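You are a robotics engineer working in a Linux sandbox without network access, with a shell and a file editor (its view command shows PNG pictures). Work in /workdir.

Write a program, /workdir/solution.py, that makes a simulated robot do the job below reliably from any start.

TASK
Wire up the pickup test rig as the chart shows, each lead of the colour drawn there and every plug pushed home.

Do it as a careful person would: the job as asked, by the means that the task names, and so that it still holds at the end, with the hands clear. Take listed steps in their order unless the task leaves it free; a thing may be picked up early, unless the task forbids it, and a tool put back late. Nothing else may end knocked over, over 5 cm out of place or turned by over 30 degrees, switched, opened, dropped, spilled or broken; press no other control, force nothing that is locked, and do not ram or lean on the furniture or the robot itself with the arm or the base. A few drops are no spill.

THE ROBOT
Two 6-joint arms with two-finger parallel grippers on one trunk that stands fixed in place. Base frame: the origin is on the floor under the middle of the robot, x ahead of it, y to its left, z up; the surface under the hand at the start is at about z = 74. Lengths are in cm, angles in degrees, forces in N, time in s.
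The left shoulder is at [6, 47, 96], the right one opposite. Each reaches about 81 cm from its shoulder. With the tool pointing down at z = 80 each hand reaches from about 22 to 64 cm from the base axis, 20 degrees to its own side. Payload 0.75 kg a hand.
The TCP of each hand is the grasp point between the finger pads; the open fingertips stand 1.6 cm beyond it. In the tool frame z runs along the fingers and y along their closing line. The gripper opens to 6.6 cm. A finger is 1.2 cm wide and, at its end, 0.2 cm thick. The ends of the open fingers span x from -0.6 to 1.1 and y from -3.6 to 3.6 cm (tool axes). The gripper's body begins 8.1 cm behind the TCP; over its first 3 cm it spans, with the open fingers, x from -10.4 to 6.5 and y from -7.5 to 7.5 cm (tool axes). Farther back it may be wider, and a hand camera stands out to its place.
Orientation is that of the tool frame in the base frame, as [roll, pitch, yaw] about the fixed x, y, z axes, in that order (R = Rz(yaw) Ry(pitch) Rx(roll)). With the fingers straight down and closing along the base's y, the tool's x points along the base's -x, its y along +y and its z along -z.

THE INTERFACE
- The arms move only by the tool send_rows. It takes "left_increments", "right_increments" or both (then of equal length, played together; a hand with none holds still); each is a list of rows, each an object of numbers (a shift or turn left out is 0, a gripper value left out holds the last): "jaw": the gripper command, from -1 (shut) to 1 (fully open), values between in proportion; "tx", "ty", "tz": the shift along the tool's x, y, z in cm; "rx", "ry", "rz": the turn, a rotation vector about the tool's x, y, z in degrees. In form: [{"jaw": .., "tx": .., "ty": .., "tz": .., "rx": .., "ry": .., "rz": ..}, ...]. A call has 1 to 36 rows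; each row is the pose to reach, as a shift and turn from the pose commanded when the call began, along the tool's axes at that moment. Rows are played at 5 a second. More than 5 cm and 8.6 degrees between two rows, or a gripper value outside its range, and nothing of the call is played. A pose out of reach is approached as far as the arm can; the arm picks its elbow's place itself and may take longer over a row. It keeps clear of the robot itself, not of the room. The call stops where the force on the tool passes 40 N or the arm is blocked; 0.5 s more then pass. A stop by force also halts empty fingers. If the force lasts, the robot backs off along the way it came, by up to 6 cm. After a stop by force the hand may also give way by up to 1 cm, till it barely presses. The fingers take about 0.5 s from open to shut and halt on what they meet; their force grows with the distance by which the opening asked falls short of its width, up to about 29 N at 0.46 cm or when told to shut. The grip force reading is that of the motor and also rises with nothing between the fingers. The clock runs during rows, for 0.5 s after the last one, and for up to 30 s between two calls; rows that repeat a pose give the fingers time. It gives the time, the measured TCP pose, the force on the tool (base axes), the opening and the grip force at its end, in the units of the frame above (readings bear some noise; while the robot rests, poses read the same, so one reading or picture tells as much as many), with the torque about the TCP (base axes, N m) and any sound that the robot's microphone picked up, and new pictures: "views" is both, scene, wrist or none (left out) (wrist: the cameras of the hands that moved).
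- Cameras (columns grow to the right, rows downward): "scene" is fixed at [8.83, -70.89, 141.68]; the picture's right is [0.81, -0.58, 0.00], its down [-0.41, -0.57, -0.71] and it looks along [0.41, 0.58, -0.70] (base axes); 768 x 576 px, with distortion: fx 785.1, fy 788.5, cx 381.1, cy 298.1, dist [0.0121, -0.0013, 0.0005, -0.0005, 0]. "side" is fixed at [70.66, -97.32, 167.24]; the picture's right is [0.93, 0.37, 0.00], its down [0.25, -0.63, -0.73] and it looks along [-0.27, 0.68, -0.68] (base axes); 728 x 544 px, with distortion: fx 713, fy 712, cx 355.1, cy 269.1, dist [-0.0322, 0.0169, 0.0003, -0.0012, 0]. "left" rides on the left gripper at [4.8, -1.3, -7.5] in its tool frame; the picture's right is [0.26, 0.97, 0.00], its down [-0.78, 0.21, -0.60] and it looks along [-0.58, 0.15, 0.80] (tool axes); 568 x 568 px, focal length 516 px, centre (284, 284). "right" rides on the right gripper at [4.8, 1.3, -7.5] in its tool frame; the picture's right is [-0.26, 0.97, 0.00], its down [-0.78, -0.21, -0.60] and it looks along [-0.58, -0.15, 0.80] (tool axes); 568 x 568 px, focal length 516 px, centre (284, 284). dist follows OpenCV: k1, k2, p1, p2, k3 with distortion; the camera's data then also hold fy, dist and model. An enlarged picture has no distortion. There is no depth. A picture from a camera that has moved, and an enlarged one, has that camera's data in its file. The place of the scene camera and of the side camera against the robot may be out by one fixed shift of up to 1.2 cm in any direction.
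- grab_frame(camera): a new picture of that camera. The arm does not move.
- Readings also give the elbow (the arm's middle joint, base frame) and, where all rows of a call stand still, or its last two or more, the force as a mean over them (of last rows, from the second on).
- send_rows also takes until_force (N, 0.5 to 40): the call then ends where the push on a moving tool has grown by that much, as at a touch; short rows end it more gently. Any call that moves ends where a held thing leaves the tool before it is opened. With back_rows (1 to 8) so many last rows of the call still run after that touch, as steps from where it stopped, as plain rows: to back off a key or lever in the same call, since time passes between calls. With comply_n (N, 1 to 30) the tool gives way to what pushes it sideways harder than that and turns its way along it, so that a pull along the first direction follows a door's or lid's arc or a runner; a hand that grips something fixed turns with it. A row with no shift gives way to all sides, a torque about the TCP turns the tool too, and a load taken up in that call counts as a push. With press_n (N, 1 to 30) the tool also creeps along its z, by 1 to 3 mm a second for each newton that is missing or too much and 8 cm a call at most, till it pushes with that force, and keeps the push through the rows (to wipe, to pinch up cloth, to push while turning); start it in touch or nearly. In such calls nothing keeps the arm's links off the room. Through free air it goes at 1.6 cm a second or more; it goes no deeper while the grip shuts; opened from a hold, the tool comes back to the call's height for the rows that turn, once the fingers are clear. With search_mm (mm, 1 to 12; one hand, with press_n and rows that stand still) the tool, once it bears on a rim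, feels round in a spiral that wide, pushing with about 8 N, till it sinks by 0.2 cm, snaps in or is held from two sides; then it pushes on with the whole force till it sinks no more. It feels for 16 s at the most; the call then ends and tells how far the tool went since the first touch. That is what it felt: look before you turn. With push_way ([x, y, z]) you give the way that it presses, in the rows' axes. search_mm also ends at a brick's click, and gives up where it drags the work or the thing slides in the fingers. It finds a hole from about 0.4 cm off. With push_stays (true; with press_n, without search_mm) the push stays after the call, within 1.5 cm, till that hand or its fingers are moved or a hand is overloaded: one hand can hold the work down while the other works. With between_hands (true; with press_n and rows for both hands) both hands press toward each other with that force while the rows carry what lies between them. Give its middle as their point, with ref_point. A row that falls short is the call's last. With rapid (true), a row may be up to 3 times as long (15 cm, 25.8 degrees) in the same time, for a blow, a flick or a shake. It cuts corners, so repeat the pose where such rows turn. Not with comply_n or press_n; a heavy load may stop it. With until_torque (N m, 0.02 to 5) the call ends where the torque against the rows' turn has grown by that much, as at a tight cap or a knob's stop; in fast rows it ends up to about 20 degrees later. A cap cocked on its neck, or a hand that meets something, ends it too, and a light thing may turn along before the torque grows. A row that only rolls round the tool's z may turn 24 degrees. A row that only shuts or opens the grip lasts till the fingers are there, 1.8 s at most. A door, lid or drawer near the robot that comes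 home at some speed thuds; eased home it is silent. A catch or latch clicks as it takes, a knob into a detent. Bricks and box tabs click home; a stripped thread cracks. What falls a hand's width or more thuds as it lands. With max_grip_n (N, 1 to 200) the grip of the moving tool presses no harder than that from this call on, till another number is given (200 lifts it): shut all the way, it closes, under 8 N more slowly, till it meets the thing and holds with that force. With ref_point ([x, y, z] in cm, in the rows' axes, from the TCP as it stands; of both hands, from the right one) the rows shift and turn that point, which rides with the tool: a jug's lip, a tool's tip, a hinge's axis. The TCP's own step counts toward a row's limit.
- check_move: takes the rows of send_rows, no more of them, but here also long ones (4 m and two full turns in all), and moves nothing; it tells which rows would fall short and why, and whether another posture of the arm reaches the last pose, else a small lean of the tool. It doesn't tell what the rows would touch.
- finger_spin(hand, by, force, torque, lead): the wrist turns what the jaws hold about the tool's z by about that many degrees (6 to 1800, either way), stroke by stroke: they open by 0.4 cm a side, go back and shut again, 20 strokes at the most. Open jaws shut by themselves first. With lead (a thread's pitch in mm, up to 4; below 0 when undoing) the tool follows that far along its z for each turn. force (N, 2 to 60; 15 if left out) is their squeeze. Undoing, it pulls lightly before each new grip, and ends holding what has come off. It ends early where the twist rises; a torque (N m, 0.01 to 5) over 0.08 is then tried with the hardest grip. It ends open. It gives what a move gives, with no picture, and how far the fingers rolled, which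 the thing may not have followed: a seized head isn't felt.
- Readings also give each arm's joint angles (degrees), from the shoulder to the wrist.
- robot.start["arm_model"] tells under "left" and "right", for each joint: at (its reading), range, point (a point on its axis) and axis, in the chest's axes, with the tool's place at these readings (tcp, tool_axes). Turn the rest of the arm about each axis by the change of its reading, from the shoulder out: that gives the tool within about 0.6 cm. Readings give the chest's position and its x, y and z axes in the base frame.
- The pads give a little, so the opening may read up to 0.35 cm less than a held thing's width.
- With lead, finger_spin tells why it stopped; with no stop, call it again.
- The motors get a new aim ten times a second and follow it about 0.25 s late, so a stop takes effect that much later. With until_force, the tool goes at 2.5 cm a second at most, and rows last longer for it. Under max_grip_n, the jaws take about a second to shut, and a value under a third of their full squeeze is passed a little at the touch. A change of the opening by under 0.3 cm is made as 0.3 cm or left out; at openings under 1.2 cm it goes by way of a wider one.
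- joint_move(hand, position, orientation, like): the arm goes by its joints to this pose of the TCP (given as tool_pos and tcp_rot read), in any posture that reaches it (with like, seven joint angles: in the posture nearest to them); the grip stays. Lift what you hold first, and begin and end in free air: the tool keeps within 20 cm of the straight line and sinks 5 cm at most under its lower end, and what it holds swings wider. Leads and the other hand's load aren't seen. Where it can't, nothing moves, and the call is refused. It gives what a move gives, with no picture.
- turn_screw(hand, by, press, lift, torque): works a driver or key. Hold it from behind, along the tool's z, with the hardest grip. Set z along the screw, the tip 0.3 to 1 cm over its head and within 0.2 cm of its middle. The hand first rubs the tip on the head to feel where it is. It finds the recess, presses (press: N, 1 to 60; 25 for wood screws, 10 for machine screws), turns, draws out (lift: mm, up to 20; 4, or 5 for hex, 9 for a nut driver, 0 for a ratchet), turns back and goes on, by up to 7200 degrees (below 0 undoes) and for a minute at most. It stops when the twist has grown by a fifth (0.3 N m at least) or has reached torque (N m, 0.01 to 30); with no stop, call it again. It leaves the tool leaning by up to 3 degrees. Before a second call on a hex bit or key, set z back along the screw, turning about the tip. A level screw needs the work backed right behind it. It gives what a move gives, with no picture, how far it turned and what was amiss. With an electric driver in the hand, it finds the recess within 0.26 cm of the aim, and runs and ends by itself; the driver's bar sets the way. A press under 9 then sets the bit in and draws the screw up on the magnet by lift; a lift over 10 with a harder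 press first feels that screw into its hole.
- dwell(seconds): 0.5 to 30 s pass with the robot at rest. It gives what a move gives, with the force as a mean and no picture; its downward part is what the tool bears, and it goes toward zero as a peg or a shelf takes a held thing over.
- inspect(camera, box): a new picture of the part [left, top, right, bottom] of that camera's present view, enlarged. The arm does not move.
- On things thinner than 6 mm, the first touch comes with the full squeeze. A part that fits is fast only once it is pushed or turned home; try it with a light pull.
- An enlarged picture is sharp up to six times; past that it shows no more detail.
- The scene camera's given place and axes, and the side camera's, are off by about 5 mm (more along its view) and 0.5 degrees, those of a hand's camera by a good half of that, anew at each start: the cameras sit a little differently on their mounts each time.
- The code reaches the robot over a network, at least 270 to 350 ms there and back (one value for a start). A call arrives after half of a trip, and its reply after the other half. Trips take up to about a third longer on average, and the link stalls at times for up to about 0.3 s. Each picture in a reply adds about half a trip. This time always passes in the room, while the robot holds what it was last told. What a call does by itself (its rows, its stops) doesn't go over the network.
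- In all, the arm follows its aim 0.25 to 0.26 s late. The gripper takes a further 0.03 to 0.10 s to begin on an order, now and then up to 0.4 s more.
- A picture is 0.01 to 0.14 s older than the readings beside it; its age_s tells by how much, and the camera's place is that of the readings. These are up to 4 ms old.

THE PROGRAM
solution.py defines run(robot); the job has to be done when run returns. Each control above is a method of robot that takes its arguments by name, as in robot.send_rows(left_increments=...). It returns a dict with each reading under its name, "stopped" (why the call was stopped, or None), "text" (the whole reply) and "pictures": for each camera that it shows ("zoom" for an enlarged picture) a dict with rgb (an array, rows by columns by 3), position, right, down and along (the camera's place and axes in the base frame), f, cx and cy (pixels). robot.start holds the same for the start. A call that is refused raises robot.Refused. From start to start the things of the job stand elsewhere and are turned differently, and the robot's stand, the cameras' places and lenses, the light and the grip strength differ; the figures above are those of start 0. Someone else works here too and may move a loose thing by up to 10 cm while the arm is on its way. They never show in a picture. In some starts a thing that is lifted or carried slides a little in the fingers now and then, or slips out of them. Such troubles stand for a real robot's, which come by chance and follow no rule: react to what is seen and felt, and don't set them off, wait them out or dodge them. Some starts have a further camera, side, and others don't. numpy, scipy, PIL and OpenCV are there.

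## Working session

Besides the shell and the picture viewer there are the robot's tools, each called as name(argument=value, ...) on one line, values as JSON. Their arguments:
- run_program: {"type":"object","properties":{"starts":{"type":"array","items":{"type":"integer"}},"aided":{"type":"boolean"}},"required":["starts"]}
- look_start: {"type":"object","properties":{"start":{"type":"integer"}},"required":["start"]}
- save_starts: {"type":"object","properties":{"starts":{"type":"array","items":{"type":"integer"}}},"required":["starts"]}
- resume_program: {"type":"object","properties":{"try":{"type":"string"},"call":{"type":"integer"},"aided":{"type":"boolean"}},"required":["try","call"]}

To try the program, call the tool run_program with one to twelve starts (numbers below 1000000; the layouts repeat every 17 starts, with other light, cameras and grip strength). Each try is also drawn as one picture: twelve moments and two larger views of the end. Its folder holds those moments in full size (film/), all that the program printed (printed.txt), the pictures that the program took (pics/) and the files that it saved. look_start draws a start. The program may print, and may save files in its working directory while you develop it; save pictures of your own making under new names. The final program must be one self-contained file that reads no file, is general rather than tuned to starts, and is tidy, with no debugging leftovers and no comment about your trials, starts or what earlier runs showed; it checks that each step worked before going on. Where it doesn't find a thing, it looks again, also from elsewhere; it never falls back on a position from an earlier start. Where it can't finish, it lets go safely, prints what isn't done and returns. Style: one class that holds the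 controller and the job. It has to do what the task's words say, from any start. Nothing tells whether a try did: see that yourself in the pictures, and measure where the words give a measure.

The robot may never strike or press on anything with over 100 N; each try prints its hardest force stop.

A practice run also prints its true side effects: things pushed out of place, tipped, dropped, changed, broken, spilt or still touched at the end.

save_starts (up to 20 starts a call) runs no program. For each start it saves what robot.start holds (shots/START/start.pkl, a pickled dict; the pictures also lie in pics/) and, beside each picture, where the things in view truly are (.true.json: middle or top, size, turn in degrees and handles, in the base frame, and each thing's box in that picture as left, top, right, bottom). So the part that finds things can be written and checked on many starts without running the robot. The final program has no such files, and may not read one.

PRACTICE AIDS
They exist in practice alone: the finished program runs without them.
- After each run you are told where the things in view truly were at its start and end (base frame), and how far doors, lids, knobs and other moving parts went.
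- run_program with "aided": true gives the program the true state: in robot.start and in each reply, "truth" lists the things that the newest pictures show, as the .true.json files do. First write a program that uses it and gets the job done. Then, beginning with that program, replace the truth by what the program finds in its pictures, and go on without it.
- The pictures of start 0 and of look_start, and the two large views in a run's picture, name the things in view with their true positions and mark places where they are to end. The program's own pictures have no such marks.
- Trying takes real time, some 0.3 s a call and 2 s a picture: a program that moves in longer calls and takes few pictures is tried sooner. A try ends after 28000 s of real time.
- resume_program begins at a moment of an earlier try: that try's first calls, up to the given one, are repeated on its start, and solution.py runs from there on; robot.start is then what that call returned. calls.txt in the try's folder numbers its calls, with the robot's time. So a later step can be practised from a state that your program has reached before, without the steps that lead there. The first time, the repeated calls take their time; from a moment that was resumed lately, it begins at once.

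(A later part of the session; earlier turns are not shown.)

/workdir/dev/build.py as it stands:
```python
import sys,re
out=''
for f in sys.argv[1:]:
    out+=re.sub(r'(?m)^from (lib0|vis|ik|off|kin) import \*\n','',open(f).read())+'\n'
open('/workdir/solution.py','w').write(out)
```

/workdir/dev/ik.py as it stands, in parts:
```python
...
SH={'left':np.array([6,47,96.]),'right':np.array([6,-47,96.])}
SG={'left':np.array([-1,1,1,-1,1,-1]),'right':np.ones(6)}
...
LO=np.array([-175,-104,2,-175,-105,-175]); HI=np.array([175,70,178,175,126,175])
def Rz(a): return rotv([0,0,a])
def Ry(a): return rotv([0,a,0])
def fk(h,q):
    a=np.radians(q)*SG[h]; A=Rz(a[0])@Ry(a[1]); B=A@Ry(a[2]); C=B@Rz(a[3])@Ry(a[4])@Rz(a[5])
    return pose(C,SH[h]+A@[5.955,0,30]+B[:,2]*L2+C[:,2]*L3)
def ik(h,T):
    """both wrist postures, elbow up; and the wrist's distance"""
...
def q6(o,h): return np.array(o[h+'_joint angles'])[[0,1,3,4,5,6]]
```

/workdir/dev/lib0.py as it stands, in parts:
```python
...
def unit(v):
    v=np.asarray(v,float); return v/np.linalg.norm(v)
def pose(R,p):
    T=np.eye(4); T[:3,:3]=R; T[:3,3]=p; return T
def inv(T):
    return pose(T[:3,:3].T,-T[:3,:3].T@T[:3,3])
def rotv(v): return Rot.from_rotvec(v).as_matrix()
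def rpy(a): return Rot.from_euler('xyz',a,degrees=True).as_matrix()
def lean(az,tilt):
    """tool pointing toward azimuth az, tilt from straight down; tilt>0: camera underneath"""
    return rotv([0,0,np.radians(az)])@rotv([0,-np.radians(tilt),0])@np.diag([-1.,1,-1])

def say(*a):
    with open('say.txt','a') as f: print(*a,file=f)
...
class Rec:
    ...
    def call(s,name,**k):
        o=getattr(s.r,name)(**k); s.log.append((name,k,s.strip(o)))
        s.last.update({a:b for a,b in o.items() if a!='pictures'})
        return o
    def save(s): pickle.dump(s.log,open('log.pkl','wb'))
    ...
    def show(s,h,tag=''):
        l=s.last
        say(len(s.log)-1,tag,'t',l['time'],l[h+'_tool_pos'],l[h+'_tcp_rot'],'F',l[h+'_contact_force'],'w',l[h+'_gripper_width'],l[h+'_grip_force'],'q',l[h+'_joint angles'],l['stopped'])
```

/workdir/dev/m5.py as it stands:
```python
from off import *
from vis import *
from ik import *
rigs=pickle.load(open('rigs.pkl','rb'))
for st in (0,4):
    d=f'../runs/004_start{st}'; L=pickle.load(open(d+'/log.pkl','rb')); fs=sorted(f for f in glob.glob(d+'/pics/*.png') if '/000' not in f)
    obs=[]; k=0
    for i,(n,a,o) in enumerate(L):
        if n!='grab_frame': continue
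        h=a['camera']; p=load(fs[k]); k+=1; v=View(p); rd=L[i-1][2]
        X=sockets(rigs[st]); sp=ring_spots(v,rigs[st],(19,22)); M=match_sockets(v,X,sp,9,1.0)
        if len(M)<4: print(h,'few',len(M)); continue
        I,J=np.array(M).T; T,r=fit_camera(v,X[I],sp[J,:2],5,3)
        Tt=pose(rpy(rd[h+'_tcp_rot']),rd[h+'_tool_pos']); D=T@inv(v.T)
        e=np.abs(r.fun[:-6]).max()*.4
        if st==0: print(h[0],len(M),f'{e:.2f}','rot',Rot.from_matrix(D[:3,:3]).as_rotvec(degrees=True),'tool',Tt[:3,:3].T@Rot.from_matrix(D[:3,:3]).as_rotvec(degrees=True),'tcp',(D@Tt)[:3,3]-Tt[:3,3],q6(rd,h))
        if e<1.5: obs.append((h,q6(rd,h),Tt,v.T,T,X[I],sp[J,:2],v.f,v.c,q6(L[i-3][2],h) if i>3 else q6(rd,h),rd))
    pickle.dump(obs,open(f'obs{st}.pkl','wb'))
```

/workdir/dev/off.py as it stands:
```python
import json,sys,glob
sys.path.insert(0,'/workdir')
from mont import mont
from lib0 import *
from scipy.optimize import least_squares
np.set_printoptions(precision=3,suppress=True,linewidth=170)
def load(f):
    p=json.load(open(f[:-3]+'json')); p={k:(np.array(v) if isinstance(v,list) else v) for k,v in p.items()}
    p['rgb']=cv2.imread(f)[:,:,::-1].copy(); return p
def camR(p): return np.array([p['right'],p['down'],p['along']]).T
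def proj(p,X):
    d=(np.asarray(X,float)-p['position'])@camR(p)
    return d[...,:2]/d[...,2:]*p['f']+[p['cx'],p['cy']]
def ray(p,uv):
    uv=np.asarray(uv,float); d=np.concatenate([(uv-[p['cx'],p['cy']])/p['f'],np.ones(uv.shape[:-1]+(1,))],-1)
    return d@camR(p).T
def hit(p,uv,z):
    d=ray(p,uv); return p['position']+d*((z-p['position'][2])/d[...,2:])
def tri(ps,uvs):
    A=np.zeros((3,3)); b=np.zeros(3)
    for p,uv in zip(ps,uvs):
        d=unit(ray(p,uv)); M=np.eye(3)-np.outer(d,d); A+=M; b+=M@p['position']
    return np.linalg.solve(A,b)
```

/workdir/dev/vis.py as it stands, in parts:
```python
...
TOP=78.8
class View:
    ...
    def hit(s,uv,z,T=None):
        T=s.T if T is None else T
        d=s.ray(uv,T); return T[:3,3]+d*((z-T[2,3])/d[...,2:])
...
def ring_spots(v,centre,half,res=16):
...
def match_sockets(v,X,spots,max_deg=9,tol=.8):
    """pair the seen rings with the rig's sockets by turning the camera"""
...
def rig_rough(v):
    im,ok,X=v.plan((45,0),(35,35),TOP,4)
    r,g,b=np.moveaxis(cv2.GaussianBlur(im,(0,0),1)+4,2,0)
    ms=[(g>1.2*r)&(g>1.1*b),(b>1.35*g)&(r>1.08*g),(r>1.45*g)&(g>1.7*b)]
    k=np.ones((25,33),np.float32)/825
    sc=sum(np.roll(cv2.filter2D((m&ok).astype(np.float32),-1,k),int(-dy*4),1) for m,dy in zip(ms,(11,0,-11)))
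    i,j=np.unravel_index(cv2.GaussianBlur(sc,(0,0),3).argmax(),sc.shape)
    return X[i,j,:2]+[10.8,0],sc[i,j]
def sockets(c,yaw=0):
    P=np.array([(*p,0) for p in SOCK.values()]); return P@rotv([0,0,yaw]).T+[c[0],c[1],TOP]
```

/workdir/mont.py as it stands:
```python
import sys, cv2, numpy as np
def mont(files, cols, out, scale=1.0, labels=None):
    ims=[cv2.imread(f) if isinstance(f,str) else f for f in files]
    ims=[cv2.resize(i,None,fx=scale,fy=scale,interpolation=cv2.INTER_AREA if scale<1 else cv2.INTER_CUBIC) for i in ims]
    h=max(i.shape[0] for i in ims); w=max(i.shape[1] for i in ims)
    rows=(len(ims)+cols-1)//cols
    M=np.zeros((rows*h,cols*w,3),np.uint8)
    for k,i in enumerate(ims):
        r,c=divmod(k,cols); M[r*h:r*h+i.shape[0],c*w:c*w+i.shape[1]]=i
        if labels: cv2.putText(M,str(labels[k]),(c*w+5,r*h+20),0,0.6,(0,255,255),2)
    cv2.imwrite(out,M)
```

```bash
cd /workdir/dev && sed -i 's/q6(L\[i-3\]\[2\],h) if i>3 else q6(rd,h)/q6([x[2] for x in L[:i-1] if h+"_joint angles" in x[2]][-1],h)/; s/if st==0: print/if 0: print/' m5.py && python3 m5.py && cat > m6.py <<'EOF'
from off import *
from vis import *
from ik import *
def frames(h,q):
    a=np.radians(q)*SG[h]; A0=Rz(a[0]); A=A0@Ry(a[1]); B=A@Ry(a[2]); B2=B@Rz(a[3]); C1=B2@Ry(a[4]); C=C1@Rz(a[5])
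    p1=SH[h]; p2=p1+A@[5.955,0,30]; p3=p2+B[:,2]*L2; p4=p3+C[:,2]*L3
    return [A0[:,2],A[:,1],A[:,1],B[:,2],B2[:,1],C[:,2]],[p1,p1,p2,p2,p3,p3],p4,C
def grav(h,q):
    ax,pt,p4,C=frames(h,q); p1,p2,p3=pt[1],pt[2],pt[4]
    ms=[(0.8,p1+.7*(p2-p1),1),(0.35,p2+.35*(p3-p2),2),(0.42,p2+.83*(p3-p2),3),(0.75,p3+.47*(p4-p3)+C@[-.7,0,0],5)]
    return np.array([sum(np.cross(c-pt[j],[0,0,-9.81*m])@ax[j] for m,c,k in ms if k>=j) for j in range(6)])/100*SG[h]
for st in (0,4):
  obs=pickle.load(open(f'obs{st}.pkl','rb'))
  for h in SH:
    O=[o for o in obs if o[0]==h]; G=[grav(h,o[1]) for o in O]
    for name,use in [('off',[]),('off+base',['b']),('off+sag',['g']),('off+sag+base',['g','b']),('+backlash',['g','b','k']),('+gsign',['g','b','s'])]:
        def model(x,o,g):
            dq=x[:6]+('g' in use)*x[15:21]*g+('k' in use)*x[24:30]*np.sign(o[1]-o[9])+('s' in use)*x[24:30]*np.tanh(g/.05)
            Tt=fk(h,o[1]+dq)@inv(fk(h,o[1]))@o[2]
            T=Tt@inv(o[2])@o[3]@pose(rotv(np.radians(x[6:9])),x[9:12])
            B=pose(rotv(np.radians(x[21:24])*('b' in use)),x[12:15]+SH[h])@pose(np.eye(3),-SH[h])
            return B@T
        def f(x,raw=False):
            r=[]
            for o,g in zip(O,G):
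                T=model(x,o,g); d=(o[5]-T[:3,3])@T[:3,:3]; r.append((d[:,:2]/d[:,2:]*o[7]+o[8]-o[6]).ravel())
            r=np.concatenate(r)
            return r if raw else np.r_[r,x/np.r_[[3]*6,[.3]*3,[.3]*3,[1]*3,[1]*6,[1]*3,[1]*6]]
        r=least_squares(f,np.zeros(30)); x=r.x
        print(st,h,len(O),name.ljust(13),f'rms {f(x,True).std():.2f}','off',x[:6].round(2),'cam',x[6:12].round(2),'t',x[12:15].round(2),*(['g',x[15:21].round(2)] if 'g' in use else []),*(['b',x[21:24].round(2)] if 'b' in use else []),*(['k',x[24:].round(2)] if len(use)>2 else []))
EOF
python3 m6.py
```

```text
0 left 22 off           rms 0.32 off [ 0.83  0.2  -0.17 -3.04 -0.92 -0.55] cam [ 0.22  0.07  0.24 -0.36 -0.18  0.39] t [-0.52  0.07  0.35]
0 left 22 off+base      rms 0.26 off [ 0.79  0.27 -0.17 -3.02 -0.94 -0.52] cam [ 0.26  0.02  0.17 -0.34 -0.16  0.41] t [-0.53  0.08  0.36] b [ 0.06 -0.22 -0.09]
0 left 22 off+sag       rms 0.31 off [ 0.82  0.12 -0.11 -3.03 -0.84 -0.57] cam [ 0.22  0.07  0.23 -0.35 -0.11  0.28] t [-0.5   0.04  0.18] g [ 0.    0.01 -0.02 -0.26 -0.23 -0.09]
0 left 22 off+sag+base  rms 0.25 off [ 0.78 -0.27  0.05 -3.02 -0.84 -0.53] cam [ 0.21  0.02  0.17 -0.34 -0.12  0.32] t [-0.5   0.01  0.22] g [-0.    0.01 -0.05 -0.31 -0.21 -0.13] b [ 0.36 -0.04 -0.09]
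0 left 22 +backlash     rms 0.24 off [ 0.78 -0.2  -0.05 -3.03 -0.85 -0.56] cam [ 0.2   0.03  0.15 -0.34 -0.13  0.32] t [-0.51  0.02  0.25] g [ 0.    0.01 -0.02 -0.35 -0.22 -0.02] b [ 0.37 -0.02 -0.09] k [-0.    0.01  0.01 -0.    0.    0.  ]
0 left 22 +gsign        rms 0.24 off [ 0.79 -0.27  0.11 -3.02 -0.84 -0.52] cam [ 0.22  0.02  0.16 -0.34 -0.12  0.33] t [-0.5   0.03  0.23] g [ 0.    0.01 -0.07 -0.41 -0.31 -0.  ] b [ 0.4  -0.03 -0.09] k [ 0.   -0.03  0.01  0.02  0.02 -0.04]
0 right 22 off           rms 0.28 off [-0.1   0.06 -0.02  0.18  0.68  1.99] cam [ 0.13 -0.12 -0.02 -0.26 -0.2   0.38] t [-0.07  0.22  0.69]
0 right 22 off+base      rms 0.21 off [-0.09  0.16 -0.04  0.2   0.69  1.99] cam [ 0.17 -0.1   0.   -0.27 -0.18  0.36] t [-0.12  0.24  0.63] b [-0.05 -0.25 -0.01]
0 right 22 off+sag       rms 0.27 off [-0.12  0.07 -0.06  0.18  0.73  1.97] cam [ 0.11 -0.13 -0.03 -0.26 -0.17  0.31] t [-0.08  0.23  0.58] g [-0.   -0.   -0.   -0.19 -0.18  0.09]
0 right 22 off+sag+base  rms 0.21 off [-0.1   0.15 -0.07  0.2   0.72  1.98] cam [ 0.14 -0.1  -0.   -0.28 -0.16  0.32] t [-0.13  0.25  0.58] g [ 0.   -0.   -0.   -0.13 -0.13  0.09] b [-0.07 -0.22 -0.01]
0 right 22 +backlash     rms 0.20 off [-0.09  0.14 -0.05  0.2   0.73  1.98] cam [ 0.14 -0.1   0.   -0.28 -0.16  0.31] t [-0.12  0.25  0.56] g [-0.   -0.   -0.01 -0.12 -0.16  0.08] b [-0.07 -0.22 -0.01] k [-0.    0.   -0.    0.   -0.01 -0.  ]
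0 right 22 +gsign        rms 0.20 off [-0.09  0.17 -0.1   0.2   0.73  1.97] cam [ 0.15 -0.1   0.   -0.28 -0.16  0.32] t [-0.13  0.24  0.57] g [ 0.   -0.01  0.   -0.09 -0.06  0.  ] b [-0.06 -0.23 -0.01] k [ 0.    0.02 -0.01 -0.01 -0.01  0.03]
4 left 22 off           rms 0.67 off [ 0.86  0.15 -0.13 -2.69 -4.67  1.92] cam [ 0.07 -0.08 -0.06  0.23  0.24  0.04] t [-1.24  0.28  0.28]
4 left 22 off+base      rms 0.63 off [ 0.81 -0.32 -0.02 -2.68 -4.67  1.96] cam [ 0.02 -0.13 -0.11  0.25  0.19  0.12] t [-1.21  0.23  0.41] b [ 0.47  0.12 -0.09]
4 left 22 off+sag       rms 0.61 off [ 0.96  0.66 -0.43 -2.68 -4.55  2.  ] cam [-0.03 -0.07 -0.06  0.22  0.27 -0.06] t [-1.16  0.36  0.21] g [-0.   -0.04  0.02 -0.32 -0.58 -0.54]
4 left 22 off+sag+base  rms 0.59 off [ 0.87 -0.13 -0.15 -2.68 -4.51  2.01] cam [-0.08 -0.1  -0.09  0.23  0.27 -0.07] t [-1.12  0.27  0.18] g [ 0.   -0.02 -0.01 -0.48 -0.64 -0.51] b [ 0.46  0.21 -0.1 ]
4 left 22 +backlash     rms 0.54 off [ 0.89 -0.53 -0.23 -2.68 -4.51  2.02] cam [-0.09 -0.07 -0.07  0.21  0.23  0.02] t [-1.08  0.23  0.18] g [ 0.   -0.02  0.07 -0.32 -0.63 -0.44] b [ 0.58  0.29 -0.1 ] k [ 0.02  0.01  0.02  0.01  0.   -0.03]
4 left 22 +gsign        rms 0.57 off [ 0.82 -0.26 -0.1  -2.67 -4.48  1.97] cam [-0.07 -0.11 -0.08  0.24  0.27 -0.06] t [-1.17  0.23  0.15] g [-0.   -0.01 -0.02 -0.76 -0.62 -0.01] b [ 0.52  0.23 -0.09] k [-0.   -0.03 -0.01  0.07  0.01 -0.19]
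4 right 22 off           rms 0.31 off [ 0.18  0.15 -0.03 -0.67 -0.14 -3.07] cam [-0.19 -0.28 -0.22  0.02  0.2  -0.  ] t [0.4  0.52 0.68]
4 right 22 off+base      rms 0.26 off [ 0.17  0.19  0.01 -0.65 -0.19 -3.03] cam [-0.17 -0.2  -0.19 -0.01  0.2   0.02] t [0.35 0.54 0.72] b [-0.08 -0.19  0.02]
4 right 22 off+sag       rms 0.30 off [ 0.17  0.23 -0.16 -0.68 -0.17 -3.07] cam [-0.19 -0.28 -0.22  0.02  0.18  0.03] t [0.38 0.51 0.74] g [-0.   -0.01  0.04  0.04  0.09 -0.18]
4 right 22 off+sag+base  rms 0.26 off [ 0.16  0.37 -0.06 -0.65 -0.22 -3.04] cam [-0.15 -0.21 -0.19 -0.01  0.19  0.05] t [0.33 0.51 0.77] g [-0.   -0.01  0.01  0.06  0.1  -0.11] b [-0.01 -0.23  0.02]
4 right 22 +backlash     rms 0.24 off [ 0.15  0.38 -0.12 -0.65 -0.23 -3.05] cam [-0.15 -0.21 -0.19 -0.01  0.18  0.06] t [0.32 0.51 0.79] g [-0.   -0.    0.02  0.11  0.24 -0.02] b [ 0.03 -0.24  0.02] k [ 0.   -0.01  0.    0.    0.01  0.  ]
4 right 22 +gsign        rms 0.25 off [ 0.16  0.28 -0.02 -0.66 -0.21 -3.03] cam [-0.16 -0.21 -0.2  -0.01  0.2   0.04] t [0.34 0.52 0.75] g [-0.   -0.    0.    0.06  0.24 -0.  ] b [-0.02 -0.22  0.02] k [-0.    0.03 -0.   -0.   -0.03 -0.01]
```

```bash
cd /workdir/dev && cat > m7.py <<'EOF'
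from off import *
from ik import *
exec(open('m6.py').read().split('for st in')[0])
for st in (0,4):
    L=pickle.load(open(f'../runs/004_start{st}/log.pkl','rb')); prev={h:q6(L[0][2],h) for h in SH}; D={h:[] for h in SH}
    for n,a,o in L:
        if n=='joint_move':
            h=a['hand']; q=q6(o,h); qs,_=ik(h,pose(rpy(a['orientation']),a['position'])); qc=min(qs,key=lambda x:abs(x-q).sum())
            ax,pt,p4,C=frames(h,q); F=np.array(o[h+'_contact_force']); M=np.array(o[h+'_ft_torque'])
            tau=np.array([ax[j]@(M+np.cross(p4-pt[j],F)/100) for j in range(6)])*SG[h]
            D[h].append((qc-q,np.sign(qc-prev[h])*(abs(qc-prev[h])>3),grav(h,q),tau)); prev[h]=q
    for h in SH:
        E,S,G,Tau=[np.array(x) for x in zip(*D[h])]
        for j in range(6):
            m=S[:,j]!=0; A=np.c_[S[m,j],G[m,j],np.ones(m.sum())]; c=np.linalg.lstsq(A,E[m,j],rcond=1e-3)[0]
            A2=np.c_[Tau[:,j],G[:,j],np.ones(len(E))]; c2=np.linalg.lstsq(A2,E[:,j],rcond=1e-3)[0]
            print(st,h,j,'dir,grav,const',c,'res',round((A@c-E[m,j]).std(),2),'| tau,grav,const',c2,'res',round((A2@c2-E[:,j]).std(),2),'tau fr',round(np.mean(Tau[m,j]*S[m,j]),2))
EOF
python3 m7.py
```

```text
0 left 0 dir,grav,const [ 0.069  0.    -0.013] res 0.13 | tau,grav,const [ 0.057  0.    -0.035] res 0.14 tau fr 0.12
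0 left 1 dir,grav,const [ 0.871 -0.201  0.392] res 0.12 | tau,grav,const [ 0.637  0.214 -2.971] res 0.58 tau fr 0.34
0 left 2 dir,grav,const [ 0.527 -0.487  1.276] res 0.21 | tau,grav,const [-0.226 -0.394  0.995] res 0.21 tau fr -2.2
0 left 3 dir,grav,const [ 0.193 -0.357 -0.075] res 0.15 | tau,grav,const [ 0.109 -0.975 -0.03 ] res 0.21 tau fr -0.04
0 left 4 dir,grav,const [ 0.296  0.252 -0.165] res 0.18 | tau,grav,const [ 0.01  -1.026  0.014] res 0.3 tau fr 0.08
0 left 5 dir,grav,const [ 0.229 -3.142  0.061] res 0.16 | tau,grav,const [-4.761 -0.353  0.116] res 0.23 tau fr -0.02
0 right 0 dir,grav,const [ 0.127  0.    -0.042] res 0.08 | tau,grav,const [-0.036  0.    -0.051] res 0.15 tau fr -0.04
0 right 1 dir,grav,const [ 0.81  -0.079 -0.39 ] res 0.15 | tau,grav,const [-0.296  0.302 -2.756] res 0.66 tau fr 0.09
0 right 2 dir,grav,const [ 0.542 -0.173  0.083] res 0.2 | tau,grav,const [-0.303 -0.486  1.215] res 0.19 tau fr -1.73
0 right 3 dir,grav,const [ 0.181 -0.896  0.034] res 0.17 | tau,grav,const [-0.074 -1.377  0.044] res 0.22 tau fr -0.09
0 right 4 dir,grav,const [ 0.218 -0.369 -0.023] res 0.21 | tau,grav,const [ 0.076 -1.155 -0.005] res 0.25 tau fr 0.4
0 right 5 dir,grav,const [  0.245 -11.969   0.078] res 0.26 | tau,grav,const [ -5.639 -11.95    0.072] res 0.33 tau fr -0.01
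4 left 0 dir,grav,const [0.131 0.    0.005] res 0.11 | tau,grav,const [0.065 0.    0.014] res 0.17 tau fr -0.02
4 left 1 dir,grav,const [ 0.79  -0.153  0.103] res 0.12 | tau,grav,const [ 0.218  0.265 -2.926] res 0.56 tau fr 0.17
4 left 2 dir,grav,const [ 0.434  0.025 -0.546] res 0.12 | tau,grav,const [-0.245  0.114 -0.819] res 0.17 tau fr -1.72
4 left 3 dir,grav,const [ 0.174 -0.869 -0.05 ] res 0.17 | tau,grav,const [-0.126 -1.312 -0.015] res 0.21 tau fr -0.08
4 left 4 dir,grav,const [ 0.206 -0.404 -0.023] res 0.1 | tau,grav,const [ 0.065 -1.044 -0.008] res 0.19 tau fr 0.49
4 left 5 dir,grav,const [ 0.29  -3.7    0.031] res 0.16 | tau,grav,const [-4.927 -6.698  0.058] res 0.3 tau fr -0.01
4 right 0 dir,grav,const [0.118 0.    0.003] res 0.09 | tau,grav,const [-0.055  0.    -0.023] res 0.15 tau fr -0.11
4 right 1 dir,grav,const [ 0.776 -0.167  0.217] res 0.34 | tau,grav,const [ 0.107  0.237 -2.812] res 0.66 tau fr 0.17
4 right 2 dir,grav,const [ 0.402 -0.38   0.888] res 0.26 | tau,grav,const [-0.217 -0.242  0.462] res 0.18 tau fr -1.99
4 right 3 dir,grav,const [ 0.263 -0.678  0.006] res 0.17 | tau,grav,const [-0.358 -1.248 -0.005] res 0.25 tau fr -0.11
4 right 4 dir,grav,const [ 0.235 -0.2   -0.022] res 0.16 | tau,grav,const [ 0.062 -1.573  0.021] res 0.25 tau fr 0.66
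4 right 5 dir,grav,const [ 0.287 -9.689  0.127] res 0.2 | tau,grav,const [-3.322 -4.544  0.161] res 0.31 tau fr -0.02
```

```bash
cd /workdir/dev && cat > e4.py <<'EOF'
def row(D,jaw=None):
    r=dict(zip(('tx','ty','tz','rx','ry','rz'),map(float,np.r_[D[:3,3],Rot.from_matrix(D[:3,:3]).as_rotvec(degrees=True)])))
    if jaw is not None: r['jaw']=jaw
    return r
def run(robot):
    R=Rec(robot); h='left'; out=[]
    def jm(T):
        q=min(ik(h,T)[0],key=lambda q:abs(q[3]))
        R.call('joint_move',hand=h,position=list(T[:3,3]),orientation=list(Rot.from_matrix(T[:3,:3]).as_euler('xyz',degrees=True)),like=[q[0],q[1],0,*q[2:]]); return q
    c=jm(pose(lean(-20,30),[50,30,90]))
    def cmd(c,c2,n=1,hold=1,jaw=None,tag=''):
        T=inv(fk(h,c)); R.call('send_rows',left_increments=[row(T@fk(h,c+(c2-c)*min(1,k/n)),jaw) for k in range(1,n+hold+1)])
        l=R.last; out.append((tag,c2.copy(),q6(l,h),R.T(h),l[h+'_contact_force'],l[h+'_ft_torque'],l['stopped'])); return c2
    for s in [.2]*12+[-.2]*16+[.2]*12+[-1.5,1.5,-2,2,0,0]:
        c=cmd(c,c+s,tag='hyst')
    R.call('dwell',seconds=5); c=cmd(c,c,tag='dwell')
    for Rm in (lean(-20,45),lean(-70,35)):
        c=jm(pose(Rm,[52,42,84])); c=cmd(c,c,jaw=-1,hold=3)
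        for z in [80,78,77,76,75.5,75,74.5,74,73.5,73,72.5,72,73,74,75,76,80]:
            c2=min(ik(h,pose(Rm,[52,42,z]))[0],key=lambda q:abs(q-c).sum()); c=cmd(c,c2,n=2,hold=2,tag=f'press{z}')
            if R.last['stopped']: break
        R.call('grab_frame',camera='left')
    pickle.dump(out,open('out.pkl','wb')); R.save()
EOF
python3 build.py lib0.py ik.py vis.py e4.py
```

```text
(no output)
```

run_program(starts=[0])

```text
start 0: the program ran to its end; ended at 90 s after 62 calls; force stops 3, the hardest at 40 N; side effects: none; picture: runs/005_start0/film.png
truly, at the start (base frame, cm): blue lead middle [56.1, 25.7, 74.3]; blue plug middle [57.3, 16.3, 74.6], turned 131.0 degrees; blue plug middle [53.3, 16.6, 74.6], turned 42.0 degrees; yellow lead middle [49.8, 27.4, 74.3]; yellow plug middle [48.3, 18.0, 74.6], turned 95.0 degrees; yellow plug middle [44.5, 19.4, 74.6], turned 102.0 degrees; red lead middle [38.0, 26.2, 74.3]; red plug middle [38.4, 16.9, 74.6], turned 130.0 degrees; red plug middle [34.5, 17.6, 74.6], turned 126.0 degrees; black lead middle [24.3, 25.5, 74.3]; black plug middle [26.7, 16.2, 74.6], turned 141.0 degrees; black plug middle [22.7, 16.1, 74.6], turned 122.0 degrees; green lead middle [58.6, -40.0, 74.3]; green plug middle [54.9, -31.2, 74.6], turned 82.0 degrees; green plug middle [51.7, -33.5, 74.6], turned 170.0 degrees; black lead middle [44.2, -41.9, 74.3]
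truly, at the end (base frame, cm): blue lead middle [56.1, 25.7, 74.3]; blue plug middle [57.3, 16.3, 74.6], turned 131.0 degrees; blue plug middle [53.3, 16.6, 74.6], turned 42.0 degrees; yellow lead middle [49.8, 27.4, 74.3]; yellow plug middle [48.3, 18.0, 74.6], turned 95.0 degrees; yellow plug middle [44.5, 19.4, 74.6], turned 102.0 degrees; red lead middle [38.0, 26.2, 74.3]; red plug middle [38.4, 16.9, 74.6], turned 130.0 degrees; red plug middle [34.5, 17.6, 74.6], turned 126.0 degrees; black lead middle [24.3, 25.5, 74.3]; black plug middle [26.7, 16.2, 74.6], turned 141.0 degrees; black plug middle [22.7, 16.1, 74.6], turned 122.0 degrees; green lead middle [58.6, -40.0, 74.3]; green plug middle [54.9, -31.2, 74.6], turned 82.0 degrees; green plug middle [51.7, -33.5, 74.6], turned 170.0 degrees; black lead middle [44.2, -41.9, 74.3]
```

```bash
cd /workdir/dev && cat > m8.py <<'EOF'
from off import *
from ik import *
exec(open('m6.py').read().split('for st in')[0])
np.set_printoptions(precision=2,suppress=True,linewidth=200)
out=pickle.load(open(sorted(glob.glob('../runs/*/out.pkl'))[-1],'rb')); h='left'
for k,(tag,c,q,T,F,M,st) in enumerate(out):
    q=min(ik(h,T)[0],key=lambda x:abs(x-q).sum())
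    ax,pt,p4,C=frames(h,q); F=np.array(F); tau=np.array([ax[j]@(M+np.cross(p4-pt[j],F)/100) for j in range(6)])*SG[h]
    if tag=='hyst':
        if k%2 or k>39: print(tag,round(c[1]-out[0][1][1],1),'c-q',c-q,'tau',tau)
    else: print(tag,T[:3,3],'c-q',c-q,'tau',tau,'F',F,st)
EOF
python3 m8.py
```

```text
hyst 0.2 c-q [ 0.08 -1.16 -0.01  0.23  0.08 -0.19] tau [-0.46 -0.07 -1.13 -0.09 -0.62  0.  ]
hyst 0.6 c-q [ 0.23 -0.71  0.06 -0.24  0.19  0.13] tau [ 0.07 -0.45 -1.22 -0.09 -0.63 -0.08]
hyst 1.0 c-q [ 0.22 -0.3  -0.01  0.01 -0.13 -0.19] tau [-0.03 -0.48 -0.15 -0.04 -0.1  -0.03]
hyst 1.4 c-q [ 0.18 -0.23 -0.18  0.03  0.1  -0.33] tau [-0.18 -0.78 -0.62  0.   -0.27  0.03]
hyst 1.8 c-q [ 0.26 -0.43  0.05 -0.12 -0.01  0.4 ] tau [ 0.14 -0.81 -0.46  0.05 -0.2   0.01]
hyst 2.2 c-q [-0.03 -0.34 -0.12  0.53  0.32 -0.65] tau [-0.02 -0.53  0.    0.07  0.06  0.05]
hyst 1.8 c-q [-0.25 -0.75 -0.57  0.06 -0.14 -0.45] tau [-0.13 -0.14  0.44  0.04  0.37  0.06]
hyst 1.4 c-q [-0.13 -1.18 -0.78  0.06  0.04 -0.06] tau [ 0.06  0.97  1.07 -0.02  0.35 -0.02]
hyst 1.0 c-q [-0.04 -1.54 -0.77 -0.47 -0.34  0.57] tau [-0.01  1.2   1.03  0.11  0.32  0.07]
hyst 0.6 c-q [-0.09 -1.55 -0.94 -0.47 -0.07  0.27] tau [-0.05  1.98  1.38 -0.03  0.41 -0.03]
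hyst 0.2 c-q [-0.21 -1.7  -0.83 -0.19 -0.35 -0.03] tau [-0.21  1.66  1.06  0.05  0.35  0.07]
hyst -0.2 c-q [-0.08 -1.64 -0.88 -0.38 -0.07  0.32] tau [-0.09  1.74  1.16 -0.02  0.4   0.  ]
hyst -0.6 c-q [-0.18 -1.72 -0.65 -0.46 -0.42  0.18] tau [-0.06  1.79  1.27  0.02  0.43  0.03]
hyst -1.0 c-q [-0.13 -1.68 -0.62 -0.52 -0.59  0.49] tau [ 0.14  1.51  1.05 -0.01  0.39 -0.03]
hyst -0.6 c-q [ 0.14 -1.16 -0.23  0.25 -0.12 -0.43] tau [-0.03  0.75  0.02 -0.03 -0.21 -0.02]
hyst -0.2 c-q [ 0.1  -0.74 -0.09  0.19  0.03 -0.18] tau [-0.02 -0.19 -0.59  0.02 -0.38  0.02]
hyst 0.2 c-q [ 0.12 -0.37 -0.15  0.24  0.22 -0.33] tau [-0.07 -0.93 -1.39 -0.11 -0.59 -0.08]
hyst 0.6 c-q [ 0.11 -0.35 -0.13  0.36  0.1  -0.15] tau [-0.28 -1.13 -0.88 -0.09 -0.36 -0.03]
hyst 1.0 c-q [ 0.17 -0.43 -0.07 -0.17 -0.23  0.1 ] tau [ 0.   -0.15  0.21 -0.03  0.04 -0.03]
hyst 1.4 c-q [ 0.2  -0.24  0.15 -0.17 -0.21  0.04] tau [ 0.35 -0.95 -0.92  0.01 -0.35 -0.05]
hyst -0.1 c-q [-0.   -1.49 -1.22 -0.19 -0.18  0.23] tau [-0.03  1.63  1.28  0.04  0.47  0.01]
hyst 1.4 c-q [ 0.   -0.02 -0.36  0.57  0.45 -0.42] tau [ 0.07 -0.86 -0.93 -0.05 -0.4  -0.06]
hyst -0.6 c-q [-0.21 -1.49 -0.78  0.   -0.43 -0.43] tau [-0.08  1.79  1.44  0.06  0.52  0.05]
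hyst 1.4 c-q [-0.02 -0.21  0.22 -0.1  -0.22  0.14] tau [ 0.09 -1.14 -1.36 -0.06 -0.53 -0.06]
hyst 1.4 c-q [-0.02 -0.24  0.24 -0.12 -0.3   0.16] tau [ 0.21 -1.14 -0.67  0.01 -0.2  -0.02]
hyst 1.4 c-q [-0.03 -0.21  0.13 -0.11 -0.23  0.15] tau [-0.06 -0.85 -0.73 -0.07 -0.28 -0.05]
dwell [47.74 29.21 87.23] c-q [-0.03 -0.33  0.06 -0.16 -0.34  0.18] tau [ 0.13 -0.44 -0.32 -0.02 -0.11 -0.04] F [-0.1 -0.2  0.9] None
 [51.92 42.06 83.69] c-q [-0.05 -0.34  0.02 -0.11 -0.32  0.  ] tau [ 0.46 -0.69 -0.3   0.04 -0.39  0.04] F [-0.6 -0.9  1.5] None
press80 [51.92 42.02 79.69] c-q [ 0.01 -0.42  0.02 -0.23  0.05  0.46] tau [-0.25 -0.75 -0.66  0.01 -0.13 -0.08] F [0.7 0.6 1.4] None
press78 [51.65 42.07 77.59] c-q [-0.08 -0.24 -0.34 -0.57 -0.36  0.47] tau [ 0.07 -1.1  -0.21 -0.03 -0.17 -0.03] F [-1.2  0.   3.1] None
press77 [51.44 42.05 76.54] c-q [-0.14 -0.1  -0.64 -0.58 -0.51  0.39] tau [ 0.29 -0.99  0.29 -0.13 -0.1  -0.05] F [-2.5 -0.3  3.5] None
press76 [51.33 42.05 75.69] c-q [-0.03  0.2  -0.93 -0.08 -0.34  0.07] tau [-0.39 -2.39  1.18 -0.12 -0.03 -0.03] F [-7.5  1.8  9. ] None
press75.5 [51.45 42.08 75.65] c-q [ 0.05  0.82 -1.13 -0.1  -0.12  0.06] tau [ 0.06 -6.28  3.32 -0.46 -0.4  -0.05] F [-20.6   2.3  23.8] None
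press75 [51.67 42.13 75.74] c-q [ 0.16  1.58 -1.23  0.04 -0.02  0.21] tau [ 0.04 -0.24 -0.57 -0.01 -0.19 -0.06] F [ 1.3 -0.1 -0.2] stopped in row 3 (left hand): the force on the tool passed its limit at 40 N (the readings are from after the stop); the commanded pose is now the measured one
 [52.31 42.54 75.97] c-q [ -10.36   -3.76  -21.42   69.78   68.7  -107.66] tau [ 0.29 -0.67 -0.78 -0.03 -0.32 -0.04] F [ 1.3 -0.7  0.9] None
press80 [52.33 42.57 75.75] c-q [ -10.25    0.87  -20.79   73.12   65.42 -112.93] tau [ 0.18  0.   -0.09  0.   -0.13  0.02] F [ 0.1 -0.4 -0.3] stopped in row 2 (left hand): the force on the tool passed its limit at 40 N (the readings are from after the stop); the commanded pose is now the measured one
```

```bash
cd /workdir/dev && cat > core.py <<'EOF'
from lib0 import *
from ik import *
from vis import *
TABLE=74.0
SIDE={'left':1,'right':-1}
BAND=np.array([.1,.68,.42,.2,.22,.25]); SAG=np.array([0,-.14,-.11,-.8,-.3,0])
STIFF=np.array([.75,4.6,4.0,.18,.65,.18])
def links(h,q):
    a=np.radians(q)*SG[h]; A0=Rz(a[0]); A=A0@Ry(a[1]); B=A@Ry(a[2]); B2=B@Rz(a[3]); C=B2@Ry(a[4])@Rz(a[5])
    p1=SH[h]; p2=p1+A@[5.955,0,30]; p3=p2+B[:,2]*L2
    return np.array([A0[:,2],A[:,1],A[:,1],B[:,2],B2[:,1],C[:,2]])*SG[h][:,None],np.array([p1,p1,p2,p2,p3,p3]),pose(C,p3+C[:,2]*L3)
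def jac(h,q,point=(0,0,0)):
    ax,pt,T=links(h,q); p=T[:3,:3]@point+T[:3,3]
    return np.r_[np.radians(np.cross(ax,p-pt)).T,ax.T]
def grav(h,q):
    ax,pt,T=links(h,q); p1,p2,p3=pt[1],pt[2],pt[4]
    ms=[(0.8,p1+.7*(p2-p1),1),(0.35,p2+.35*(p3-p2),2),(0.42,p2+.83*(p3-p2),3),(0.75,p3+.47*(T[:3,3]-p3)+T[:3,:3]@[-.7,0,0],5)]
    return np.array([sum(np.cross(c-pt[j],[0,0,-9.81*m])@ax[j] for m,c,k in ms if k>=j) for j in range(6)])/100
def twist(A,B):
    return np.r_[B[:3,3]-A[:3,3],Rot.from_matrix(B[:3,:3]@A[:3,:3].T).as_rotvec(degrees=True)]
def small(x): return pose(rotv(np.radians(x[:3])),x[3:6])
def row(D,jaw=None):
    r=dict(zip(('tx','ty','tz','rx','ry','rz'),map(float,np.r_[D[:3,3],Rot.from_matrix(D[:3,:3]).as_rotvec(degrees=True)])))
    if jaw is not None: r['jaw']=float(jaw)
    return r
def jaw_for(w): return float(np.clip(2*w/6.6-1,-1,1))
class Core(Rec):
    def __init__(s,robot):
        Rec.__init__(s,robot)
        s.cal={h:np.zeros(18) for h in SH}; s.obs={h:[] for h in SH}
        s.cmd={h:s.q(h)+SAG*grav(h,s.q(h)) for h in SH}; s.bias={h:np.zeros(6) for h in SH}; s.way={h:np.zeros(6) for h in SH}
        s.mount={h:inv(s.T(h))@View(robot.start['pictures'][h]).T for h in SH} if 'left' in robot.start.get('pictures',{}) else None
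    STATE=('cal','obs','cmd','bias','way','mount','rig')
    def dump(s,name): pickle.dump({k:getattr(s,k) for k in s.STATE},open(name,'wb')); say('dump',name,'after call',len(s.log)-1)
    def restore(s,f): s.__dict__.update(pickle.load(open(f,'rb')))
    def q(s,h):
        q=q6(s.last,h); J=jac(h,q); W=np.r_[[100]*3,[30]*3]
        return q+np.linalg.lstsq(np.r_[J*W[:,None],30*np.eye(6)],np.r_[twist(fk(h,q),s.T(h))*W,np.zeros(6)],rcond=None)[0]
    def base(s,h,x=None):
        x=s.cal[h] if x is None else x
        C=pose(np.eye(3),[45,0,TOP]); return C@small(x[12:18])@inv(C)
    def tool(s,h,q=None,x=None):
        x=s.cal[h] if x is None else x
        return s.base(h,x)@fk(h,(s.q(h) if q is None else q)+x[:6])
    def camera(s,h,q,Tc,x=None):
        x=s.cal[h] if x is None else x
        return s.tool(h,q,x)@inv(fk(h,q))@Tc@small(x[6:12])
    def solve(s,h,T,near=None,reach=59.8):
        qs,d=ik(h,inv(s.base(h))@T); near=s.q(h) if near is None else near
        qs=[q-s.cal[h][:6] for q in qs]; qs=[q for q in qs if (q>LO+4).all() and (q<HI-4).all()]
        return min(qs,key=lambda q:np.abs(q-near)@[0,0,0,1,1,.5]) if qs and 15<d<reach else None
    def place(s,h,q,p,point=(0,0,0)):
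        q=q.copy()
        for _ in range(8):
            T=s.tool(h,q); J=jac(h,q,point)[:3,:3]; e=p-T[:3,:3]@point-T[:3,3]
            if np.linalg.norm(e)<.002: break
            q[:3]+=np.clip(np.linalg.solve(J.T@J+1e-4*np.eye(3),J.T@e),-12,12); q[2]=max(q[2],24)
        return q
    def play(s,h,cs,jaw=None,hold=1,**k):
        cs=list(cs)+[cs[-1]]*hold
        for i in range(0,len(cs),36):
            part=cs[i:i+36]; T=inv(fk(h,s.cmd[h]))
            o=s.call('send_rows',**{h+'_increments':[row(T@fk(h,c),jaw) for c in part]},**k); s.cmd[h]=part[-1].copy()
            if o['stopped'] or 'out of reach' in o['text']:
                say('STOP',o['stopped'],[l for l in o['text'].split('\n') if 'reach' in l]); s.cmd[h]=s.q(h); break
        return o
    def pace(s,h,cs,cm=3.5,deg=7.5):
        cs=np.array([s.cmd[h],*cs]); Ts=[fk(h,c) for c in cs]
        d=[twist(a,b) for a,b in zip(Ts,Ts[1:])]
        cost=np.r_[0,np.cumsum([max(np.linalg.norm(t[:3])/cm,np.linalg.norm(t[3:])/deg,np.abs(b-a).max()/12,1e-9) for t,a,b in zip(d,cs,cs[1:])])]
        n=int(np.ceil(cost[-1])); at=np.linspace(0,cost[-1],n+1)[1:]
        if n>2: at=np.r_[at[0]/2,at[:-1],(at[-2]+at[-1]*2)/3,at[-1]]
        return [np.array([np.interp(t,cost,cs[:,j]) for j in range(6)]) for t in at]
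    def travel(s,h,qs,jaw=None,cm=3.5,tol=None,hold=1,**k):
        q=s.q(h); way=s.way[h].copy(); cs=[]; prev=q.copy()
        for t in qs:
            d=t-prev; m=np.abs(d)>(np.array([.02,.03,.03,.25,.15,.25]) if tol is None else tol); way[m]=np.sign(d[m]); prev[m]=t[m]
            cs.append(t+SAG*grav(h,t)+way*BAND+s.bias[h])
        still=(prev==q)
        for c in cs: c[still]=s.cmd[h][still]
        o=s.play(h,s.pace(h,cs,cm),jaw,hold,**k)
        if not o['stopped']:
            q=s.q(h); s.way[h]=way
            if np.abs(q-qs[-1]).max()>6: say('POSTURE',q,qs[-1])
            else: s.bias[h]=np.where(still,s.bias[h],np.clip(s.cmd[h]-q-SAG*grav(h,q)-way*BAND,-1,1))
        return o
    def route(s,h,q1,via=(),point=(0,0,0),turn=(0,1)):
        """wrist joints go evenly; the point follows the polyline"""
        q0=s.q(h); at=lambda q:(s.tool(h,q)@[*point,1])[:3]
        P=np.array([at(q0),*via,at(q1)]); L=np.r_[0,np.cumsum(np.linalg.norm(np.diff(P,axis=0),axis=1)+1e-6)]
        n=int(max(L[-1]/1.5,np.abs(q1-q0)[3:].max()/4/(turn[1]-turn[0]),1)); out=[]; q=q0
        for f in np.arange(1,n+1)/n:
            g=np.clip((f-turn[0])/(turn[1]-turn[0]),0,1)
            q=s.place(h,np.r_[q[:3],q0[3:]+(q1-q0)[3:]*g],np.array([np.interp(f*L[-1],L,P[:,i]) for i in range(3)]),point); out.append(q)
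        out[-1]=q1; return out
    def line(s,h,q1):
        q0=s.q(h); n=int(np.abs(q1-q0).max()/4)+1
        return [q0+(q1-q0)*k/n for k in range(1,n+1)]
    def settle(s,h,p,point=(0,0,0),wrist=None,tol=.06,n=5):
        for k in range(n):
            q=s.q(h); e=p-(s.tool(h,q)@[*point,1])[:3]
            say('  settle',e)
            if np.linalg.norm(e)<tol: break
            if wrist is not None: q[3:]=np.where(np.abs(wrist-q[3:])>.6,wrist,q[3:])
            s.travel(h,[s.place(h,q,p,point)])
    def look(s,h,o=None,box=None):
        if box is not None: p=s.call('inspect',camera=h,box=[int(b) for b in box])['pictures']['zoom']
        else: p=(o or s.call('grab_frame',camera=h))['pictures'][h]
        v=View(p); v.q=s.q(h); v.raw=v.T; v.h=h; v.T=s.camera(h,v.q,v.raw); v.tool=v.T@inv(s.mount[h]@small(s.cal[h][6:12]))
        s.nview=getattr(s,'nview',0)+1; os.makedirs('views',exist_ok=True)
        pickle.dump(dict(v.__dict__,rgb=None,call=len(s.log)-1,w=s.last[h+'_gripper_width']),open(f'views/{s.nview:03d}.pkl','wb')); cv2.imwrite(f'views/{s.nview:03d}.png',v.rgb[:,:,::-1])
        say('view',s.nview,'call',len(s.log)-1)
        return v
    def learn(s,h,v,max_deg):
        X=sockets(s.rig); sp=ring_spots(v,s.rig,(19,22)); M=match_sockets(v,X,sp,max_deg,1.0)
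        if len(M)<4: say('few',len(M)); return False
        I,J=np.array(M).T; s.obs[h].append((v.q,v.raw,X[I],(sp[J,:2]-v.c)/v.f))
        def f(x):
            r=[]
            for q,raw,X,n in s.obs[h]:
                T=s.camera(h,q,raw,x); d=(X-T[:3,3])@T[:3,:3]; r.append((d[:,:2]/d[:,2:]-n).ravel()*516/.5)
            r=np.concatenate(r); r=np.sign(r)*np.sqrt(2*np.log1p(r*r/8)*4)
            return np.r_[r,x/np.r_[.5,.25,.25,3,3,3,[.25]*3,[.3]*3,.3,.3,.7,1.5,1.5,1]]
        e0=f(s.cal[h])[-18-2*len(I):-18]; r=least_squares(f,s.cal[h],method='lm'); s.cal[h]=r.x
        say('learn',h,len(M),'before',round(np.sqrt((e0**2).mean())/2,2),'rms',round(r.fun[:-18].std()/2,2),r.x); return True
    def aimed(s,h,aim,dist,turn,tilt):
        r=aim-SH[h]; Rm=lean(np.degrees(np.arctan2(r[1],r[0]))+turn,tilt); C=s.mount[h]
        return pose(Rm,aim-dist*(Rm@C[:3,2])-Rm@C[:3,3])
    def calibrate(s,h):
        sg=SIDE[h]
        for turn,tilt in [(0,0),(-50,-12),(-100,-28),(0,18),(50,-12),(100,-28)]:
            for back in (0,3,6,9,12):
                aim=np.array([*s.rig,TOP]); aim[:2]+=unit(SH[h][:2]-s.rig)*(back+2)
                T=s.aimed(h,aim,27,turn*sg,tilt); q=s.solve(h,T,near=np.array([0,0,0,0,60,0]),reach=58.5)
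                if q is not None: break
            else: say('skip',turn,tilt); continue
            o=s.travel(h,s.line(h,q),hold=2,views='wrist'); s.show(h,f'cal {turn} {tilt} {back} {s.q(h)-q}')
            s.learn(h,s.look(h,o),9 if len(s.obs[h])<3 else 4)
    def park(s,h):
        q=s.solve(h,pose(lean(0,0),[36,62*SIDE[h],105]),near=np.array([0,0,0,0,60,0])); s.travel(h,s.line(h,q),cm=4.5)
    def sync(s,h):
        q=s.cmd[h]; T=fk(h,q)
        s.call('joint_move',hand=h,position=list(T[:3,3]),orientation=list(Rot.from_matrix(T[:3,:3]).as_euler('xyz',degrees=True)),like=[q[0],q[1],0,*q[2:]])
    def setup(s):
        for h in SH: s.park(h); s.sync(h)
        v=View(s.call('grab_frame',camera='scene')['pictures']['scene']); c,_=rig_rough(v)
        sp=ring_spots(v,c,(16,19)); M=match_sockets(v,sockets(c),sp,3); I,J=np.array(M).T
        s.rig=c+(v.hit(sp[J,:2],TOP)-sockets(c)[I]).mean(0)[:2]; say('rig',s.rig,len(M))
EOF
cat > e5.py <<'EOF'
def run(robot):
    s=Core(robot); s.setup()
    for h in SH:
        s.calibrate(h)
        for dx in (-13,0,13):
            aim=np.array([s.rig[0]+dx,s.rig[1]+SIDE[h]*28,TABLE])
            for tilt in (-25,-15,-5,5,15):
                q=s.solve(h,s.aimed(h,aim,34,0,tilt),near=np.array([0,0,0,0,60,0]),reach=58.5)
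                if q is not None: break
            o=s.travel(h,s.line(h,q),hold=2,views='wrist'); s.show(h,f'survey {tilt} {s.q(h)-q}'); s.look(h,o)
        s.park(h)
    s.dump('state.pkl'); s.save()
EOF
sed -i 's/(lib0|vis|ik|off|kin)/(lib0|vis|ik|off|kin|core|plug)/' build.py; python3 build.py lib0.py ik.py vis.py core.py e5.py
```

```text
(no output)
```

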